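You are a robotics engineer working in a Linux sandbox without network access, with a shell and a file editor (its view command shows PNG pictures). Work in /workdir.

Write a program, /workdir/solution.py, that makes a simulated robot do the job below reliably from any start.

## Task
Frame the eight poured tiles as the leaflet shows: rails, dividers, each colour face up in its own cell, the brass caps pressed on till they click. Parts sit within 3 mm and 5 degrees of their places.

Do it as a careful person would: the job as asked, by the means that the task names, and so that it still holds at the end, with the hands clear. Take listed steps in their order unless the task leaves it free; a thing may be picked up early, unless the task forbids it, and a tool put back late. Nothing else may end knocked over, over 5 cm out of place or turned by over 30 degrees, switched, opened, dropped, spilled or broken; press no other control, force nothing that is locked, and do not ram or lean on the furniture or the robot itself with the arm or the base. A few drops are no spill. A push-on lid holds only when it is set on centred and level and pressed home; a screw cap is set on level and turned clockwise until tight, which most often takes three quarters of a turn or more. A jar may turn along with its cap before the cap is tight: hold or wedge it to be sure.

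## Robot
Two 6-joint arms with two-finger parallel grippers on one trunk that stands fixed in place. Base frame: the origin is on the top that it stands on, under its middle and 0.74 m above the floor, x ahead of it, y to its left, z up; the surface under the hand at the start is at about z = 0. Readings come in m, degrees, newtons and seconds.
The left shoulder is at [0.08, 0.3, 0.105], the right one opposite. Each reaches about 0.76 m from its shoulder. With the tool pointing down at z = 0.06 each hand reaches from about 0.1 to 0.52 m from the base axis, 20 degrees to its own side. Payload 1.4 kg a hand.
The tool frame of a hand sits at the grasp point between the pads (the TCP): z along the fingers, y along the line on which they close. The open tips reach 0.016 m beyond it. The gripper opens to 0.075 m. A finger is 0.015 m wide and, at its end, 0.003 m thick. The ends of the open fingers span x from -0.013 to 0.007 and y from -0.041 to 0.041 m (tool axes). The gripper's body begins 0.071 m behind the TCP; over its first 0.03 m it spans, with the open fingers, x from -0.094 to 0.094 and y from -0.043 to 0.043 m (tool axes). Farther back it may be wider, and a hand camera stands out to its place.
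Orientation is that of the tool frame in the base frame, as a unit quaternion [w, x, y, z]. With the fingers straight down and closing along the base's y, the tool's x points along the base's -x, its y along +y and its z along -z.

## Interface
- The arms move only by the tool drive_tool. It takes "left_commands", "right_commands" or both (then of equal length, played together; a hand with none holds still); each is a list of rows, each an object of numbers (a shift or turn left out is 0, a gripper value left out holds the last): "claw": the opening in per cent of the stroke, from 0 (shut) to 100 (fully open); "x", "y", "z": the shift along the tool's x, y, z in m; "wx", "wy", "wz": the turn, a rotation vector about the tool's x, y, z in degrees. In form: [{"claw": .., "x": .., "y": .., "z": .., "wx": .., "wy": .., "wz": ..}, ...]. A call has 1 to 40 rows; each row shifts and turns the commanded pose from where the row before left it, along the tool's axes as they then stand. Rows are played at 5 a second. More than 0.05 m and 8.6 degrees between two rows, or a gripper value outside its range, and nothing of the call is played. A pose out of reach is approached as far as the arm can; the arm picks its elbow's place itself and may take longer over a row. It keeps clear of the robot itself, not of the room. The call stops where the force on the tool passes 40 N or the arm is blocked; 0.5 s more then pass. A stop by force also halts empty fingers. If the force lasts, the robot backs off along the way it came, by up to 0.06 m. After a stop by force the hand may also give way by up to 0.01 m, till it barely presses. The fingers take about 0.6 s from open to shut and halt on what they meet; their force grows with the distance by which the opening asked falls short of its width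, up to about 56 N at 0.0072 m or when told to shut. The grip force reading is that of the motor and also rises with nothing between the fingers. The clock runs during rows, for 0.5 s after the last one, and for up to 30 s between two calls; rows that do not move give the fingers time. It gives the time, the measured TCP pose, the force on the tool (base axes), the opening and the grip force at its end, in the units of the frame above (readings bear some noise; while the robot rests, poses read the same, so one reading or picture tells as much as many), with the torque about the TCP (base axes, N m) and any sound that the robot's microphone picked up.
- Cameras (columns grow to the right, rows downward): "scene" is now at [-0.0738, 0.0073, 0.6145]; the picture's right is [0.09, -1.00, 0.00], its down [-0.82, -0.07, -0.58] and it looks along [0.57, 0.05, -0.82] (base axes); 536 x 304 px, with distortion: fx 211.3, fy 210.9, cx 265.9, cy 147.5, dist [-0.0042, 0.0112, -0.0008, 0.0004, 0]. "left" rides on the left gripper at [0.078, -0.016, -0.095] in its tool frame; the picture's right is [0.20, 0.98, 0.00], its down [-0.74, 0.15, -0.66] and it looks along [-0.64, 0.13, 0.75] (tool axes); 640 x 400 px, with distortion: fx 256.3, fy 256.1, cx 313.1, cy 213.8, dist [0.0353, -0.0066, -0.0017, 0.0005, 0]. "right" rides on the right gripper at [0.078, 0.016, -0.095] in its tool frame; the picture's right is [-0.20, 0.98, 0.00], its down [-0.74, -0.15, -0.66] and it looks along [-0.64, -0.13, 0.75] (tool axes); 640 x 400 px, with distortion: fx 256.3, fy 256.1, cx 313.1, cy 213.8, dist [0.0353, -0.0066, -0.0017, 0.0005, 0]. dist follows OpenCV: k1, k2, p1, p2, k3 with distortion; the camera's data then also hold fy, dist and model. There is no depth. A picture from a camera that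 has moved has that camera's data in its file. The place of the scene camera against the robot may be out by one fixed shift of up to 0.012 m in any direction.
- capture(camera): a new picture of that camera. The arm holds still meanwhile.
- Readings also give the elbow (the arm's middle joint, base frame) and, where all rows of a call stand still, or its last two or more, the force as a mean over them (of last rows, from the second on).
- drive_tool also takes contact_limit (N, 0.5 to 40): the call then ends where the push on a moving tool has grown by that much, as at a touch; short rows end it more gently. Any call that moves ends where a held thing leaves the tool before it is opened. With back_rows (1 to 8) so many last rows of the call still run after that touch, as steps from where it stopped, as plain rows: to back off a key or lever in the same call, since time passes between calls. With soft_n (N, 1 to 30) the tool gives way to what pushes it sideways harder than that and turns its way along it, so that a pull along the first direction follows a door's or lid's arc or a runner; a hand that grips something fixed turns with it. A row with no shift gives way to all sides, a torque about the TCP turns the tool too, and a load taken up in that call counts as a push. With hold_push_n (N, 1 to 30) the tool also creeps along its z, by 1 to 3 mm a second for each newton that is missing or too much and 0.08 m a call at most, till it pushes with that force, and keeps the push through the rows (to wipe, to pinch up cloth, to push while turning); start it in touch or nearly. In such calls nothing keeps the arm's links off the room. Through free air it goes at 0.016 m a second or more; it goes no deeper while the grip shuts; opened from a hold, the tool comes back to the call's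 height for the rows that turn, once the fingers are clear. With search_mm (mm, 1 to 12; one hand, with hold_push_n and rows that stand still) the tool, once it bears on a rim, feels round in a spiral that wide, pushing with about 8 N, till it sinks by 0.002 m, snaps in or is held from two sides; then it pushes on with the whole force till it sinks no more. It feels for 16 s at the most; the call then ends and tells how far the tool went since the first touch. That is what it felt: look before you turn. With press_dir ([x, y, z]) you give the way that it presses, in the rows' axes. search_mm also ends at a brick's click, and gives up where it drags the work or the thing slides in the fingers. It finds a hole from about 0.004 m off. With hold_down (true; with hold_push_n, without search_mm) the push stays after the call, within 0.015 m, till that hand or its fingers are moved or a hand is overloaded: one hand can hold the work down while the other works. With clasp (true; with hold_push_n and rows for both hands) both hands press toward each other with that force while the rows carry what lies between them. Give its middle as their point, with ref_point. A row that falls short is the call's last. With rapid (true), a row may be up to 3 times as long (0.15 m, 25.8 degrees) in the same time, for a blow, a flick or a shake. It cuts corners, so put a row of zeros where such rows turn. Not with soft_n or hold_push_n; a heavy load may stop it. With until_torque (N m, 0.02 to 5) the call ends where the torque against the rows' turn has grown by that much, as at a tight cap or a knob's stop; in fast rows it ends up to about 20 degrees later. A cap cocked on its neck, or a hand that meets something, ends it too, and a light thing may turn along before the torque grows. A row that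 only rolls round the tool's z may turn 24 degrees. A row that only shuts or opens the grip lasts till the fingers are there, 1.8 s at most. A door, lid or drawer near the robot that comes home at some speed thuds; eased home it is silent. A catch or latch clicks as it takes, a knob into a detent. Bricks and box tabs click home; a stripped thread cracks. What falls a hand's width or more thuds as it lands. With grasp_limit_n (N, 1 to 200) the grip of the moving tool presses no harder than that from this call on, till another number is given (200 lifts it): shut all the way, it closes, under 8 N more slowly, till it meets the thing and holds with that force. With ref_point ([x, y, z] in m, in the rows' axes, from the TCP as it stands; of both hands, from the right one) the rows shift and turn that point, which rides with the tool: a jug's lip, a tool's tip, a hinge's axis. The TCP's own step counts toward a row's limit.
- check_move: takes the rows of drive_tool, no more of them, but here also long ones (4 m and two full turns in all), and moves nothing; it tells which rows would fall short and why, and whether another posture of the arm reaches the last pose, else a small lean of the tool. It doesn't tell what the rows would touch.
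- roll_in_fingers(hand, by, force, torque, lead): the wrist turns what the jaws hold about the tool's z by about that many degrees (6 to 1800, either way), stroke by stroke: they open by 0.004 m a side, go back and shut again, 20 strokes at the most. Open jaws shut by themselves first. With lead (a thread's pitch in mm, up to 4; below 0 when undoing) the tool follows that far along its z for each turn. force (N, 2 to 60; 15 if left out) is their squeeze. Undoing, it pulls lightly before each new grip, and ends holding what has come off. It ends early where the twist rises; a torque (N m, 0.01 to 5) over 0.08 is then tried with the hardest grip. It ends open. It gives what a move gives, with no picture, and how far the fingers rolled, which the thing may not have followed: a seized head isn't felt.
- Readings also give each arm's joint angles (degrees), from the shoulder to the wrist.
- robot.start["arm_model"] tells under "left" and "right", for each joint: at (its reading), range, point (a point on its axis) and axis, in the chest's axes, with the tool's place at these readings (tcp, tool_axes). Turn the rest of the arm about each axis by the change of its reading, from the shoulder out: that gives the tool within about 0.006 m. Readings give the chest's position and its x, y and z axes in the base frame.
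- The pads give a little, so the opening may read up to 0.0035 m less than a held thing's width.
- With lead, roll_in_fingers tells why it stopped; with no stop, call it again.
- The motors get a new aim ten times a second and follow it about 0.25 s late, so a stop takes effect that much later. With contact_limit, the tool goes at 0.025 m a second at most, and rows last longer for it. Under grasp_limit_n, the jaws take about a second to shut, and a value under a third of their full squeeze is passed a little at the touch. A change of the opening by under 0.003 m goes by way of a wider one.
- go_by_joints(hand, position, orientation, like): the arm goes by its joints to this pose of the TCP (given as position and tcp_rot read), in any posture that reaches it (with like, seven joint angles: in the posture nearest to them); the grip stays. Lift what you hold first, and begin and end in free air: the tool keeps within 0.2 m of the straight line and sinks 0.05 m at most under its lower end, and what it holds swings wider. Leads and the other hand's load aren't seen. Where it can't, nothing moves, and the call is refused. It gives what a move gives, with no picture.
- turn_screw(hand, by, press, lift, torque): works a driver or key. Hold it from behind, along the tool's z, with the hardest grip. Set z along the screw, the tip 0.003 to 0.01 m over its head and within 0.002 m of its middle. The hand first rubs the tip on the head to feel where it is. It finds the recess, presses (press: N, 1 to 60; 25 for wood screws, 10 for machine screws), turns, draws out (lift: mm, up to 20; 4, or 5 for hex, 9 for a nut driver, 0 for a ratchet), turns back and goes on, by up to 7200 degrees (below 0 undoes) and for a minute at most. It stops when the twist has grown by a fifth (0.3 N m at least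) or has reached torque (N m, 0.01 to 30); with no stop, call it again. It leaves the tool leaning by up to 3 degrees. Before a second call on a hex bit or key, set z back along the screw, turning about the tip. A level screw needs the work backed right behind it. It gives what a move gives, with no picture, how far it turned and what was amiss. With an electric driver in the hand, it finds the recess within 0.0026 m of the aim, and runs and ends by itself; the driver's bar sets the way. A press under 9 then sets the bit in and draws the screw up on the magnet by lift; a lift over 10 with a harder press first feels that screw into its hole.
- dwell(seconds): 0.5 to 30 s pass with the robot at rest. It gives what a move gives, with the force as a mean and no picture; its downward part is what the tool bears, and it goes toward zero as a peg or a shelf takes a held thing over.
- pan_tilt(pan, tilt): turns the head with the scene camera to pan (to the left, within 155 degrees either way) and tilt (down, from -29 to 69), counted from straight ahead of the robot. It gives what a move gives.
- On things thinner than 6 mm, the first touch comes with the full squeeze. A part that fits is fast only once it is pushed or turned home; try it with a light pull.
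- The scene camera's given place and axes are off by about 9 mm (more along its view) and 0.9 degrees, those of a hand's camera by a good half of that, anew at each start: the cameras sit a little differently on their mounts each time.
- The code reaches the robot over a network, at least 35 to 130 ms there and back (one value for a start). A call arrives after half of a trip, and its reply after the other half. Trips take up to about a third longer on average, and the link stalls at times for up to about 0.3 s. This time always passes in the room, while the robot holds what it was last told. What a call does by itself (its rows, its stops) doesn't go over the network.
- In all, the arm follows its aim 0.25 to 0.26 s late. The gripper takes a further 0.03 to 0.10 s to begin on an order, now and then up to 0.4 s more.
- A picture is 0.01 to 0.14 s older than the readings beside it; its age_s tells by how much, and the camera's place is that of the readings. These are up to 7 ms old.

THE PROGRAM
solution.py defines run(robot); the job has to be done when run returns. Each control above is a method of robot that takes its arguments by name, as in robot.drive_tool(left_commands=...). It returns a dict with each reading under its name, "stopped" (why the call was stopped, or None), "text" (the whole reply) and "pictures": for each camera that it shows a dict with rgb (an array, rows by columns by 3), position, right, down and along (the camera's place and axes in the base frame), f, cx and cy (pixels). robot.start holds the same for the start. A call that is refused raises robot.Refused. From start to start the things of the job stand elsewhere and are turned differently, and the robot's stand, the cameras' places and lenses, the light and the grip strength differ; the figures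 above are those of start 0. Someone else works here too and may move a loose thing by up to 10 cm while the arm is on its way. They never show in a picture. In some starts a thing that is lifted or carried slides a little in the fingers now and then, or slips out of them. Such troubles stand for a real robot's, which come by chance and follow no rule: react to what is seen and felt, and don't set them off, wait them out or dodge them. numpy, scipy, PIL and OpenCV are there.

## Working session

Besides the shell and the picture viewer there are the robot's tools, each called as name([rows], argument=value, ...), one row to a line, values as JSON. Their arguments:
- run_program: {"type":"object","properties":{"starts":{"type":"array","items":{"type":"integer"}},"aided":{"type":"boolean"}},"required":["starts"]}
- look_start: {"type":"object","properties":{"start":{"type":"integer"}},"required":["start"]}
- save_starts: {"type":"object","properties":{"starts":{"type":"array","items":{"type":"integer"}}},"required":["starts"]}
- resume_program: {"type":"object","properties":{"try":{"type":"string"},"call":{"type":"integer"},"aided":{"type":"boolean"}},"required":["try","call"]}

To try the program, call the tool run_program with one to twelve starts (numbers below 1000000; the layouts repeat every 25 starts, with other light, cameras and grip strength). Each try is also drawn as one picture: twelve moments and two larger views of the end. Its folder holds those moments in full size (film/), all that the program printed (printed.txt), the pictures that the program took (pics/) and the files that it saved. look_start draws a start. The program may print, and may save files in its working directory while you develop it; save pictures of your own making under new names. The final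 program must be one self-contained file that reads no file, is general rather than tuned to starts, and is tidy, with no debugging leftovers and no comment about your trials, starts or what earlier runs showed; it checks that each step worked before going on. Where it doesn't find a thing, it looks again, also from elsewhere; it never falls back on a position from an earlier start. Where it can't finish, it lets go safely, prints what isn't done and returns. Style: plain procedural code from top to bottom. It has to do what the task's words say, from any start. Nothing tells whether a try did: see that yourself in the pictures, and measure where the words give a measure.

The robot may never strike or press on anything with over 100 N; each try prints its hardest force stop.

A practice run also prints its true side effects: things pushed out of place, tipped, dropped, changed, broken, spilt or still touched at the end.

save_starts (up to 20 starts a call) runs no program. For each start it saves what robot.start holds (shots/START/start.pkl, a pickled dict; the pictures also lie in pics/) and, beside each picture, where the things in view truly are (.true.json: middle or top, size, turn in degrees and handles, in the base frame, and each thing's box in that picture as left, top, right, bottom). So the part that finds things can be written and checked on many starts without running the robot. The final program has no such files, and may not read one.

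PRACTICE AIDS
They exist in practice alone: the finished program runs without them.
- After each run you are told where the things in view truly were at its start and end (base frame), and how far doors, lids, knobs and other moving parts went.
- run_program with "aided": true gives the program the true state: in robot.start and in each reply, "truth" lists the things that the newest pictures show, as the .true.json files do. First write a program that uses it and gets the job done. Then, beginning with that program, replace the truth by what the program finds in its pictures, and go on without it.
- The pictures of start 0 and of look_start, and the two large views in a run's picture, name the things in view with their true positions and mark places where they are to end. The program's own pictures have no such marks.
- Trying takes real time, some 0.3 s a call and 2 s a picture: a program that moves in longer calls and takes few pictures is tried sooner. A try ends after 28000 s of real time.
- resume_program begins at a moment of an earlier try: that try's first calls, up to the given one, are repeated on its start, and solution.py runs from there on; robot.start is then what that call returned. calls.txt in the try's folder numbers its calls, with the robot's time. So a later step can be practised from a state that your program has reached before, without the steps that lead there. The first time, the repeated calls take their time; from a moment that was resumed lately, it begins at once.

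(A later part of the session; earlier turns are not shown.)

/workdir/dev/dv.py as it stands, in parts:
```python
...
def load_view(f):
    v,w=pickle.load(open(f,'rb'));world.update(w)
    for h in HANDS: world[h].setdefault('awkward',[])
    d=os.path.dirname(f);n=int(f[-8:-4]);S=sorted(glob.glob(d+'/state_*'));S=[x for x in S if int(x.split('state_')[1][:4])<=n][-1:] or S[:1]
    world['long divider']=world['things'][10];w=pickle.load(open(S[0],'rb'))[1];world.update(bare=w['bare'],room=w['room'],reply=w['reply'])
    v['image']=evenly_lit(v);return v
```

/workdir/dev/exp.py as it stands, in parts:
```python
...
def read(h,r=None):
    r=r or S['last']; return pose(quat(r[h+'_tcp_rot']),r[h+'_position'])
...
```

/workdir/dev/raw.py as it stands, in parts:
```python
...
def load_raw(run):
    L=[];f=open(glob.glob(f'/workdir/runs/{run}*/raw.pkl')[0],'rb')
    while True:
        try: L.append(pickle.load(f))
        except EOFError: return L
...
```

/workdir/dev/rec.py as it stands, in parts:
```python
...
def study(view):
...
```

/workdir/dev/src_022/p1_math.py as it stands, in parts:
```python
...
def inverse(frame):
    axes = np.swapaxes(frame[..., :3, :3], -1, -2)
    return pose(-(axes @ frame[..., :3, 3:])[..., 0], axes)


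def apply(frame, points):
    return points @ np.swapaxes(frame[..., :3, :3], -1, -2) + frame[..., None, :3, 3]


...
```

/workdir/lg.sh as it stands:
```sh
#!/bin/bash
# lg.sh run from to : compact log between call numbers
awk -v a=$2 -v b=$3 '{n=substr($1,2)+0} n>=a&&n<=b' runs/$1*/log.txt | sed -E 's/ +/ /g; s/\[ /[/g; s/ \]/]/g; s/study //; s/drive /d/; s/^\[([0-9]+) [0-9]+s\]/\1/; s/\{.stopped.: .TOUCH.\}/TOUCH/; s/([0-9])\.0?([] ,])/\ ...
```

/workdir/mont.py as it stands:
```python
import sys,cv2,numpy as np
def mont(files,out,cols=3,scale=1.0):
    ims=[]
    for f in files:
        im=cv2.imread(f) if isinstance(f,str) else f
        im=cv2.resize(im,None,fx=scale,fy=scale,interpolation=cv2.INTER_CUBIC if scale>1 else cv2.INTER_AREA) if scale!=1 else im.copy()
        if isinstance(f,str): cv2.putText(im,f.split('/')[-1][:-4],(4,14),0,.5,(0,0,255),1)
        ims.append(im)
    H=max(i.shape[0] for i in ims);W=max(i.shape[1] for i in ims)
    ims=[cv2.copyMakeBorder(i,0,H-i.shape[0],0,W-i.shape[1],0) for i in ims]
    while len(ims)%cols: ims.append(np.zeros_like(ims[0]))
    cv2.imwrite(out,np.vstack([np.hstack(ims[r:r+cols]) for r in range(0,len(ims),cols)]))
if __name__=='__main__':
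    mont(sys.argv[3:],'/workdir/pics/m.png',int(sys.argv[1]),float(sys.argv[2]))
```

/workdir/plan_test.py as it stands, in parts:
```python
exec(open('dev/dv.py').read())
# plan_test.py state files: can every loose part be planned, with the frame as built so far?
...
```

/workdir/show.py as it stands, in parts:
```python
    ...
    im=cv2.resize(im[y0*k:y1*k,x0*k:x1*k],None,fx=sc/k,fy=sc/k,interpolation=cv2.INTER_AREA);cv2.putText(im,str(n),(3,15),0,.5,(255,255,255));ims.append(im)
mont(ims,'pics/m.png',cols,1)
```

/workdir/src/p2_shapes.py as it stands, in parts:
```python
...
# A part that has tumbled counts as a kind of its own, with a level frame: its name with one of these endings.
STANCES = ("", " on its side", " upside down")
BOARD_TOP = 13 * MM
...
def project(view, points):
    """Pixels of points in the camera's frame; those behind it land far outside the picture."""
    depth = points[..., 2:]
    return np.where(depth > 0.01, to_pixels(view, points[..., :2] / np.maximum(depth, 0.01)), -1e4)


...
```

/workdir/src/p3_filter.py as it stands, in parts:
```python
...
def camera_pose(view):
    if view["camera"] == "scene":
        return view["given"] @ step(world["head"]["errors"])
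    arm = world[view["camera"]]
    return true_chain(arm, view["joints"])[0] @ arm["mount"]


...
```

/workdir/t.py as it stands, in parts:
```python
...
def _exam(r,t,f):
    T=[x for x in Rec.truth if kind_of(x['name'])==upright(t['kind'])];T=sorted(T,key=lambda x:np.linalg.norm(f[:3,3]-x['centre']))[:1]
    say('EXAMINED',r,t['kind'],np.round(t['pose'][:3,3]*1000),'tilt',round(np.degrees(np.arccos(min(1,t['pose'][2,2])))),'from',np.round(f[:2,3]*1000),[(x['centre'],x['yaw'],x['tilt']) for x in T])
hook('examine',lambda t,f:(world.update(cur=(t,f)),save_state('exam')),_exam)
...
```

run_program(starts=[111,112,113,114,117,120], aided=true)

```text
start 111: the program ran to its end; ended at 670 s after 298 calls; force stops 0; side effects: none; picture: runs/023_start111/film.png
truly, at the start (base frame, m): long frame rail middle [0.511, -0.201, 0.006], turned -92.0 degrees; short frame rail middle [0.248, -0.35, 0.006], turned 178.0 degrees; long frame rail middle [0.228, -0.13, 0.006], turned -84.0 degrees; short frame rail middle [0.289, -0.422, 0.006], turned -157.0 degrees; long divider middle [0.31, -0.508, 0.005], turned -1.0 degrees; short divider middle [0.33, -0.547, 0.005], turned -177.0 degrees; short divider middle [0.464, -0.422, 0.005], turned -98.0 degrees; short divider middle [0.624, -0.358, 0.005], turned -11.0 degrees; teal poured tile middle [0.158, 0.002, 0.01], turned -102.0 degrees; gold poured tile middle [0.339, 0.259, 0.01], turned -15.0 degrees; cream poured tile middle [0.536, 0.154, 0.01], turned -164.0 degrees; green poured tile middle [0.092, 0.121, 0.01], turned -142.0 degrees; blue poured tile middle [0.437, 0.243, 0.01], turned -49.0 degrees; purple poured tile middle [0.454, 0.112, 0.01], turned -156.0 degrees; pink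 poured tile middle [0.214, 0.096, 0.01], turned 67.0 degrees; red poured tile middle [0.332, 0.118, 0.01], turned -117.0 degrees
truly, at the end (base frame, m): long frame rail middle [0.513, -0.201, 0.006], turned -91.0 degrees; short frame rail middle [0.248, -0.35, 0.006], turned 178.0 degrees; long frame rail middle [0.275, 0.257, 0.006], turned -135.0 degrees; short frame rail middle [0.179, -0.559, 0.012], turned 83.0 degrees; long divider middle [0.305, -0.506, 0.005], turned 0.0 degrees; short divider middle [0.33, -0.547, 0.005], turned -177.0 degrees; short divider middle [0.624, -0.358, 0.005], turned -11.0 degrees; teal poured tile middle [0.158, 0.002, 0.01], turned -102.0 degrees; gold poured tile middle [0.091, -0.127, 0.01], turned 42.0 degrees; cream poured tile middle [0.536, 0.154, 0.01], turned -164.0 degrees; green poured tile middle [0.092, 0.121, 0.01], turned -142.0 degrees; blue poured tile middle [0.437, 0.243, 0.01], turned -49.0 degrees; purple poured tile middle [0.454, 0.112, 0.01], turned -156.0 degrees; pink poured tile middle [0.214, 0.096, 0.01], turned 67.0 degrees; red poured tile middle [0.332, 0.118, 0.01], turned -117.0 degrees; corner cap middle [0.489, -0.201, 0.007], turned -64.0 degrees

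start 112: the program ran to its end; ended at 912 s after 361 calls; force stops 0; side effects: none; picture: runs/023_start112/film.png
truly, at the start (base frame, m): long frame rail middle [0.512, 0.019, 0.006], turned -91.0 degrees; short frame rail middle [0.664, -0.242, 0.006], turned -76.0 degrees; long frame rail middle [0.241, 0.048, 0.006], turned -96.0 degrees; short frame rail middle [0.194, -0.203, 0.006], turned -77.0 degrees; long divider middle [0.389, -0.351, 0.005], turned 4.0 degrees; short divider middle [0.341, -0.248, 0.005], turned 68.0 degrees; short divider middle [0.467, -0.216, 0.005], turned -92.0 degrees; short divider middle [0.413, -0.228, 0.005], turned -93.0 degrees; teal poured tile middle [0.068, 0.098, 0.01], turned -7.0 degrees; gold poured tile middle [0.162, 0.296, 0.01], turned -140.0 degrees; cream poured tile middle [0.417, 0.379, 0.01], turned 115.0 degrees; green poured tile middle [0.284, 0.269, 0.01], turned -34.0 degrees; blue poured tile middle [0.154, -0.016, 0.01], turned -60.0 degrees; purple poured tile middle [0.519, 0.363, 0.01], turned -29.0 degrees; pink poured tile middle [0.246, 0.397, 0.01], turned 9.0 degrees; red poured tile middle [0.407, 0.247, 0.01], turned -139.0 degrees
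truly, at the end (base frame, m): long frame rail middle [0.512, 0.019, 0.006], turned -91.0 degrees; short frame rail middle [0.664, -0.242, 0.006], turned -76.0 degrees; long frame rail middle [0.241, 0.048, 0.006], turned -96.0 degrees; short frame rail middle [0.591, -0.326, 0.006], turned 161.0 degrees; long divider middle [0.373, 0.406, 0.005], turned -173.0 degrees; short divider middle [0.341, -0.248, 0.005], turned 68.0 degrees; short divider middle [0.467, -0.216, 0.005], turned -92.0 degrees; short divider middle [0.413, -0.228, 0.005], turned -93.0 degrees; teal poured tile middle [0.068, 0.098, 0.01], turned -7.0 degrees; gold poured tile middle [0.088, -0.115, 0.01], turned 74.0 degrees; cream poured tile middle [0.304, 0.348, 0.01], turned 125.0 degrees; green poured tile middle [0.284, 0.269, 0.01], turned -34.0 degrees; blue poured tile middle [0.154, -0.016, 0.01], turned -60.0 degrees; purple poured tile middle [0.519, 0.363, 0.01], turned -29.0 degrees; pink poured tile middle [0.326, -0.04, 0.023], turned 1.0 degrees; red poured tile middle [0.407, 0.247, 0.01], turned -139.0 degrees

start 113: the program ran to its end; ended at 590 s after 248 calls; force stops 0; side effects: none; picture: runs/023_start113/film.png
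truly, at the start (base frame, m): long frame rail middle [0.503, -0.179, 0.006], turned -89.0 degrees; short frame rail middle [0.274, -0.362, 0.006], turned 8.0 degrees; long frame rail middle [0.243, -0.143, 0.006], turned -85.0 degrees; short frame rail middle [0.283, -0.415, 0.006], turned 1.0 degrees; long divider middle [0.187, -0.483, 0.005], turned -16.0 degrees; short divider middle [0.426, -0.436, 0.005], turned -104.0 degrees; short divider middle [0.521, -0.493, 0.005], turned 159.0 degrees; short divider middle [0.63, -0.497, 0.005], turned -108.0 degrees; teal poured tile middle [0.116, 0.092, 0.01], turned 152.0 degrees; gold poured tile middle [0.226, 0.256, 0.01], turned 102.0 degrees; cream poured tile middle [0.459, 0.115, 0.01], turned 34.0 degrees; green poured tile middle [0.121, -0.04, 0.01], turned 77.0 degrees; blue poured tile middle [0.362, 0.23, 0.01], turned 102.0 degrees; purple poured tile middle [0.489, 0.214, 0.01], turned 120.0 degrees; pink poured tile middle [0.28, 0.092, 0.01], turned 81.0 degrees; red poured tile middle [0.358, 0.121, 0.01], turned 125.0 degrees
truly, at the end (base frame, m): long frame rail middle [0.503, -0.179, 0.006], turned -89.0 degrees; short frame rail middle [0.274, -0.362, 0.006], turned 8.0 degrees; long frame rail middle [0.243, -0.143, 0.006], turned -85.0 degrees; short frame rail middle [0.283, -0.415, 0.006], turned 1.0 degrees; long divider middle [0.186, -0.489, 0.005], turned -13.0 degrees; short divider middle [0.368, -0.137, 0.019], turned 27.0 degrees; short divider middle [0.521, -0.493, 0.005], turned 159.0 degrees; short divider middle [0.63, -0.497, 0.005], turned -108.0 degrees; teal poured tile middle [0.116, 0.092, 0.01], turned 152.0 degrees; gold poured tile middle [0.226, 0.256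, 0.01], turned 102.0 degrees; cream poured tile middle [0.338, -0.176, 0.038], turned -58.0 degrees; green poured tile middle [0.273, -0.549, 0.01], turned -41.0 degrees; blue poured tile middle [0.362, 0.23, 0.01], turned 102.0 degrees; purple poured tile middle [0.489, 0.214, 0.01], turned 120.0 degrees; pink poured tile middle [0.28, 0.092, 0.01], turned 81.0 degrees; red poured tile middle [0.358, 0.121, 0.01], turned 125.0 degrees
not any(t is u for u in used)],key=lambda t:make_plan(t,PL[k])['cost']);used.append(t);say('=== PART',k)
ValueError: min() iterable argument is empty

start 114: the program ran to its end; ended at 574 s after 232 calls; force stops 0; side effects: none; picture: runs/023_start114/film.png
truly, at the start (base frame, m): long frame rail middle [0.514, -0.001, 0.006], turned -88.0 degrees; short frame rail middle [0.3, -0.279, 0.006], turned -9.0 degrees; long frame rail middle [0.235, -0.089, 0.006], turned -86.0 degrees; short frame rail middle [0.244, -0.339, 0.006], turned 1.0 degrees; long divider middle [0.351, -0.426, 0.005], turned 14.0 degrees; short divider middle [0.415, -0.312, 0.005], turned -90.0 degrees; short divider middle [0.527, -0.294, 0.005], turned -92.0 degrees; short divider middle [0.63, -0.353, 0.005], turned 150.0 degrees; teal poured tile middle [0.346, 0.268, 0.01], turned 174.0 degrees; gold poured tile middle [0.238, 0.119, 0.01], turned -33.0 degrees; cream poured tile middle [0.562, 0.294, 0.01], turned 37.0 degrees; green poured tile middle [0.327, 0.179, 0.01], turned -29.0 degrees; blue poured tile middle [0.413, 0.168, 0.01], turned -145.0 degrees; purple poured tile middle [0.389, 0.361, 0.01], turned 90.0 degrees; pink poured tile middle [0.128, -0.009, 0.01], turned 105.0 degrees; red poured tile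 middle [0.123, 0.15, 0.01], turned -124.0 degrees
truly, at the end (base frame, m): long frame rail middle [0.514, -0.001, 0.006], turned -88.0 degrees; short frame rail middle [0.3, -0.278, 0.006], turned -9.0 degrees; long frame rail middle [0.297, 0.352, 0.006], turned 48.0 degrees; short frame rail middle [0.244, -0.339, 0.006], turned 1.0 degrees; long divider middle [0.351, -0.426, 0.005], turned 14.0 degrees; short divider middle [0.167, -0.422, 0.005], turned 11.0 degrees; short divider middle [0.527, -0.294, 0.005], turned -92.0 degrees; short divider middle [0.63, -0.353, 0.005], turned 150.0 degrees; teal poured tile middle [0.346, 0.268, 0.01], turned 174.0 degrees; gold poured tile middle [0.088, -0.111, 0.01], turned 126.0 degrees; cream poured tile middle [0.562, 0.294, 0.01], turned 37.0 degrees; green poured tile middle [0.365, -0.165, 0.023], turned -150.0 degrees; blue poured tile middle [0.413, 0.168, 0.01], turned -145.0 degrees; purple poured tile middle [0.389, 0.361, 0.01], turned 90.0 degrees; pink poured tile middle [0.128, -0.009, 0.01], turned 105.0 degrees; red poured tile middle [0.123, 0.15, 0.01], turned -124.0 degrees

start 117: the program ran to its end; ended at 477 s after 204 calls; force stops 0; side effects: none; picture: runs/023_start117/film.png
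truly, at the start (base frame, m): long frame rail middle [0.514, 0.007, 0.006], turned -89.0 degrees; short frame rail middle [0.282, -0.195, 0.006], turned 8.0 degrees; long frame rail middle [0.224, 0.005, 0.006], turned -96.0 degrees; short frame rail middle [0.129, -0.142, 0.006], turned 82.0 degrees; long divider middle [0.347, -0.326, 0.005], turned 6.0 degrees; short divider middle [0.644, -0.208, 0.005], turned 53.0 degrees; short divider middle [0.458, -0.212, 0.005], turned -94.0 degrees; short divider middle [0.57, -0.238, 0.005], turned 94.0 degrees; teal poured tile middle [0.334, 0.316, 0.01], turned 104.0 degrees; gold poured tile middle [0.38, 0.213, 0.01], turned -92.0 degrees; cream poured tile middle [0.157, 0.217, 0.01], turned 144.0 degrees; green poured tile middle [0.523, 0.379, 0.01], turned -13.0 degrees; blue poured tile middle [0.35, 0.403, 0.01], turned 40.0 degrees; purple poured tile middle [0.26, 0.238, 0.01], turned 176.0 degrees; red poured tile middle [0.423, 0.287, 0.01], turned -68.0 degrees; corner cap middle [0.522, -0.327, 0.007], turned 132.0 degrees
truly, at the end (base frame, m): long frame rail middle [0.514, 0.007, 0.006], turned -89.0 degrees; short frame rail middle [0.471, 0.429, 0.006], turned -108.0 degrees; long frame rail middle [0.38, -0.332, 0.006], turned -154.0 degrees; short frame rail middle [0.129, -0.142, 0.006], turned 82.0 degrees; long divider middle [0.286, 0.431, 0.005], turned -140.0 degrees; short divider middle [0.644, -0.208, 0.005], turned 53.0 degrees; short divider middle [0.458, -0.212, 0.005], turned -94.0 degrees; short divider middle [0.57, -0.238, 0.005], turned 94.0 degrees; teal poured tile middle [0.334, 0.316, 0.01], turned 104.0 degrees; gold poured tile middle [0.254, 0.499, 0.01], turned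 -110.0 degrees; cream poured tile middle [0.115, 0.092, 0.01], turned -12.0 degrees; green poured tile middle [0.523, 0.379, 0.01], turned -13.0 degrees; blue poured tile middle [0.35, 0.403, 0.01], turned 40.0 degrees; purple poured tile middle [0.26, 0.238, 0.01], turned 176.0 degrees; pink poured tile middle [0.183, 0.424, 0.01], turned -98.0 degrees; red poured tile middle [0.423, 0.287, 0.01], turned -68.0 degrees

start 120: the program ran to its end; ended at 836 s after 334 calls; force stops 0; side effects: none; picture: runs/023_start120/film.png
truly, at the start (base frame, m): long frame rail middle [0.51, 0.025, 0.006], turned -90.0 degrees; short frame rail middle [0.15, -0.044, 0.006], turned 94.0 degrees; long frame rail middle [0.23, 0.025, 0.006], turned -84.0 degrees; short frame rail middle [0.18, -0.197, 0.006], turned 153.0 degrees; long divider middle [0.343, -0.285, 0.005], turned 0.0 degrees; short divider middle [0.359, -0.209, 0.005], turned -77.0 degrees; short divider middle [0.459, -0.202, 0.005], turned 74.0 degrees; short divider middle [0.501, -0.331, 0.005], turned -161.0 degrees; teal poured tile middle [0.411, 0.31, 0.01], turned 10.0 degrees; gold poured tile middle [0.295, 0.305, 0.01], turned 163.0 degrees; cream poured tile middle [0.501, 0.218, 0.01], turned -103.0 degrees; green poured tile middle [0.194, 0.281, 0.01], turned -32.0 degrees; blue poured tile middle [0.257, 0.395, 0.01], turned 52.0 degrees; purple poured tile middle [0.529, 0.355, 0.01], turned 163.0 degrees; pink poured tile middle [0.408, 0.409, 0.01], turned 99.0 degrees; red poured tile middle [0.363, 0.223, 0.01], turned -148.0 degrees
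truly, at the end (base frame, m):
```

```bash
cd /workdir; for s in 111 112 113 114 117 120; do echo "--- $s"; ./lg.sh 023_start$s 0 9999 150 | grep -E "PRINT|real|REFIT|UNMATCHED|EXAMINED|TIP|DROP|Error" | sed 's/EXAMINED/EX/; s/ upside down/ UD/; s/ on its side/ SIDE/' | head -60; done
```

```text
--- 111
40 REFIT long divider 0.08 0.75 [-7 0.1 11.9 -0.2 2.5 2]
41 PRINT F the right arm stopped: stopped in row 1 (right hand): the held thing left the tool; the commanded pose is now the measured one
55 DROP short rail 75
65 EX True short rail [366 -144 19] tilt 0 from [371 -142] [([0.374, -0.129, 0.019], -108, 0)]
98 DROP gold 85
109 EX True gold UD [358 -92 23] tilt 0 from [365 -88] [([0.365, -0.077, 0.023], -118, 180)]
121 TIP
137 EX True gold SIDE [362 -136 37] tilt 1 from [373 -136] [([0.365, -0.125, 0.038], -120, 90)]
154 TIP
169 EX True gold [354 -140 23] tilt 0 from [359 -138] [([0.362, -0.125, 0.023], 3, 180)]
198 DROP cap 70
208 EX True cap SIDE [368 -226 22] tilt 61 from [375 -228] []
217 PRINT F the fingers missed the cap SIDE
230 DROP long rail 75
241 EX True long rail [271 246 7] tilt 0 from [279 254] [([0.275, 0.257, 0.006], -135, 0)]
253 r UNMATCHED 0.30 cam 0 held 112:0.90:0.92 slid [0.5 0.1 -0.9] 
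254 DROP short divider 75
264 EX False short divider [330 -191 81] tilt 72 from [679 -370] [([0.624, -0.358, 0.005], -11, 0)]
270 EX False short divider [330 -191 81] tilt 72 from [587 -344] [([0.624, -0.358, 0.005], -11, 0)]
278 EX True short divider [338 -167 18] tilt 0 from [349 -170] [([0.346, -0.152, 0.018], 91, 0)]
298 real 932.1133966445923
--- 112
41 DROP pink 85
51 EX True pink UD [318 4 23] tilt 1 from [321 -1] [([0.311, -0.004, 0.023], -55, 180)]
62 TIP
88 EX False pink UD [344 -19 39] tilt 91 from [393 29] [([0.338, -0.025, 0.038], -30, 90)]
128 DROP cap 85
138 EX True cap [151 -134 8] tilt 0 from [151 -133] []
151 DROP cream 85
161 EX True cream UD [330 396 10] tilt 0 from [329 395] [([0.324, 0.387, 0.01], 165, 180)]
172 TIP
193 EX False cream UD [318 370 26] tilt 92 from [365 149] [([0.31, 0.361, 0.025], 121, 90)]
199 EX False cream UD [318 370 26] tilt 92 from [365 97] [([0.31, 0.361, 0.025], 121, 90)]
211 EX False cream UD [318 370 26] tilt 92 from [345 423] [([0.31, 0.361, 0.025], 121, 90)]
217 EX True cream [361 150 10] tilt 13 from [347 147] [([0.31, 0.361, 0.025], 121, 90)]
220 PRINT F the cream is not where it was
234 DROP long divider 75
244 EX False long divider [396 30 87] tilt 71 from [665 -127] [([0.406, 0.021, 0.018], 68, 0)]
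251 EX False long divider [396 30 87] tilt 71 from [659 391] [([0.406, 0.021, 0.018], 68, 0)]
259 EX True long divider [412 29 18] tilt 0 from [423 31] [([0.406, 0.021, 0.018], 68, 0)]
291 DROP short rail 75
301 EX True short rail [407 36 19] tilt 0 from [413 41] [([0.401, 0.028, 0.019], -86, 0)]
332 DROP gold 85
342 EX True gold [459 -15 22] tilt 5 from [469 -19] [([0.452, -0.023, 0.022], -16, 5)]
361 real 1241.1505365371704
--- 113
40 DROP short divider 75
50 EX False short divider [365 -156 81] tilt 72 from [332 -165] [([0.376, -0.147, 0.019], 38, 90)]
56 EX True short divider UD [603 -318 9] tilt 12 from [606 -319] [([0.63, -0.497, 0.005], -108, 0)]
58 PRINT F the short divider UD is not where it was
70 DROP green 85
80 EX True green [271 -531 10] tilt 1 from [270 -531] [([0.273, -0.549, 0.01], -41, 180)]
93 DROP cap 70
103 EX True cap SIDE [346 -150 23] tilt 53 from [352 -149] []
114 TIP
129 EX True cap [340 -158 22] tilt 3 from [346 -155] []
158 DROP cream 85
168 EX True cream UD [378 -148 30] tilt 15 from [384 -147] [([0.377, -0.165, 0.029], -58, 164)]
179 TIP
197 EX False cream UD [339 -157 38] tilt 91 from [352 -265] [([0.338, -0.176, 0.038], -58, 90)]
203 EX False cream UD [339 -157 38] tilt 91 from [352 -241] [([0.338, -0.176, 0.038], -58, 90)]
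211 EX False cream UD [339 -157 38] tilt 91 from [336 -95] [([0.338, -0.176, 0.038], -58, 90)]
221 EX False cream UD [339 -157 38] tilt 91 from [418 -51] [([0.338, -0.176, 0.038], -58, 90)]
ValueError: min() iterable argument is empty
248 real 888.6039900779724
--- 114
41 DROP gold 70
51 EX True gold [362 -23 23] tilt 1 from [368 -22] [([0.359, -0.035, 0.023], 59, 0)]
82 DROP cap 70
92 EX True cap SIDE [223 -133 7] tilt 27 from [222 -134] []
115 DROP long rail 75
125 EX True long rail [376 -63 19] tilt 0 from [378 -50] [([0.374, -0.076, 0.019], -78, 0)]
155 DROP short divider 75
165 EX True short divider [403 -51 18] tilt 1 from [412 -48] [([0.401, -0.063, 0.018], 69, 0)]
194 DROP green 85
195 PRINT F the right arm can't reach that far
207 DROP cap 85
219 EX True cap SIDE [322 -291 8] tilt 8 from [322 -292] []
232 real 837.9567713737488
--- 117
40 DROP cream 70
54 EX True cream [117 91 10] tilt 0 from [115 93] [([0.115, 0.092, 0.01], -12, 0)]
67 DROP long divider 75
77 EX True long divider [376 26 18] tilt 0 from [385 41] [([0.374, 0.027, 0.018], 83, 0)]
108 DROP short rail 75
118 EX True short rail [374 30 19] tilt 0 from [379 35] [([0.371, 0.031, 0.019], 114, 0)]
149 DROP gold 70
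159 EX True gold [388 42 23] tilt 1 from [397 37] [([0.385, 0.043, 0.023], -150, 0)]
179 PRINT F the cap is not where it was
191 DROP long rail 75
203 EX True long rail [380 -333 6] tilt 0 from [373 -335] [([0.38, -0.332, 0.006], -154, 0)]
204 real 662.1481194496155
--- 120
41 DROP cream 85
51 EX True cream UD [332 3 23] tilt 1 from [336 -4] [([0.319, 0.004, 0.023], 116, 180)]
62 TIP
80 EX True cream UD [321 -33 6] tilt 3 from [320 -30] [([0.337, 0.022, 0.038], -151, 90)]
103 DROP long divider 75
113 EX False long divider [375 23 68] tilt 72 from [670 -132] [([0.373, 0.025, 0.018], 76, 0)]
120 EX False long divider [375 23 68] tilt 72 from [662 376] [([0.373, 0.025, 0.018], 76, 0)]
128 EX True long divider [386 25 18] tilt 0 from [396 24] [([0.373, 0.025, 0.018], 76, 0)]
137 PRINT F the fingers did not get down around the long divider
151 DROP short rail 75
165 EX True short rail [159 136 6] tilt 0 from [160 136] [([0.147, 0.138, 0.006], -91, 0)]
179 DROP gold 70
190 EX True gold [291 -41 22] tilt 1 from [292 -50] [([0.277, -0.04, 0.023], -76, 2)]
219 DROP cap 85
229 EX True cap [144 -39 8] tilt 1 from [146 -38] []
242 DROP long rail 75
252 EX True long rail UD [441 3 19] tilt 1 from [454 18] [([0.428, 0.003, 0.019], -115, 180)]
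265 TIP
280 EX True long rail UD [412 507 6] tilt 1 from [412 504] [([0.402, 0.505, 0.006], -11, 180)]
291 TIP
306 EX True long rail UD [519 548 7] tilt 1 from [518 542] [([0.51, 0.546, 0.006], 1, 180)]
333 EX True long rail [193 46 6] tilt 0 from [192 44] []
334 real 1181.8589761257172
```

```bash
cd /workdir; export OPENBLAS_NUM_THREADS=1; cat > exam_show.py <<'E'
exec(open('dev/dv.py').read())
# exam_show.py size run:call ... : crops of the views of an examine call, raw
R=int(sys.argv[1]);ims=[]
for a in sys.argv[2:]:
    run,n=a.split(':');d=glob.glob(f'runs/{run}*')[0] if len(run)>3 else sorted(glob.glob(f'runs/*start{run}'))[-1];n=int(n)
    S=[x for x in sorted(glob.glob(d+'/state_*exam*')) if int(x.split('state_')[1][:4])<n][-1];n0,w=pickle.load(open(S,'rb'));f=w['cur'][1]
    V=[x for x in sorted(glob.glob(d+'/view_*')) if n0<int(x[-8:-4])<=n]
    for x in (V*3)[:3]:
        v=load_view(x);study(v);u=project(v,apply(inverse(camera_pose(v)),f[None,:3,3]))[0]
        im=cv2.getRectSubPix(np.clip(v['image'],0,255).astype(np.uint8)[...,::-1].copy(),(2*R,2*R),tuple(map(float,u)));im=cv2.resize(im,(210,210),interpolation=cv2.INTER_CUBIC);cv2.putText(im,a,(2,12),0,.45,(255,0,0));ims.append(im)
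mont(ims,'pics/m.png',6,1)
E
python3 exam_show.py 75 111:109 111:137 111:169 112:51 112:161 113:80 113:168 120:80 113:50 117:54; cp pics/m.png pics/m2.png; python3 exam_show.py 30 111:208 112:138 113:103 113:129 114:92 114:219 120:229
```

```text
(no output)
```

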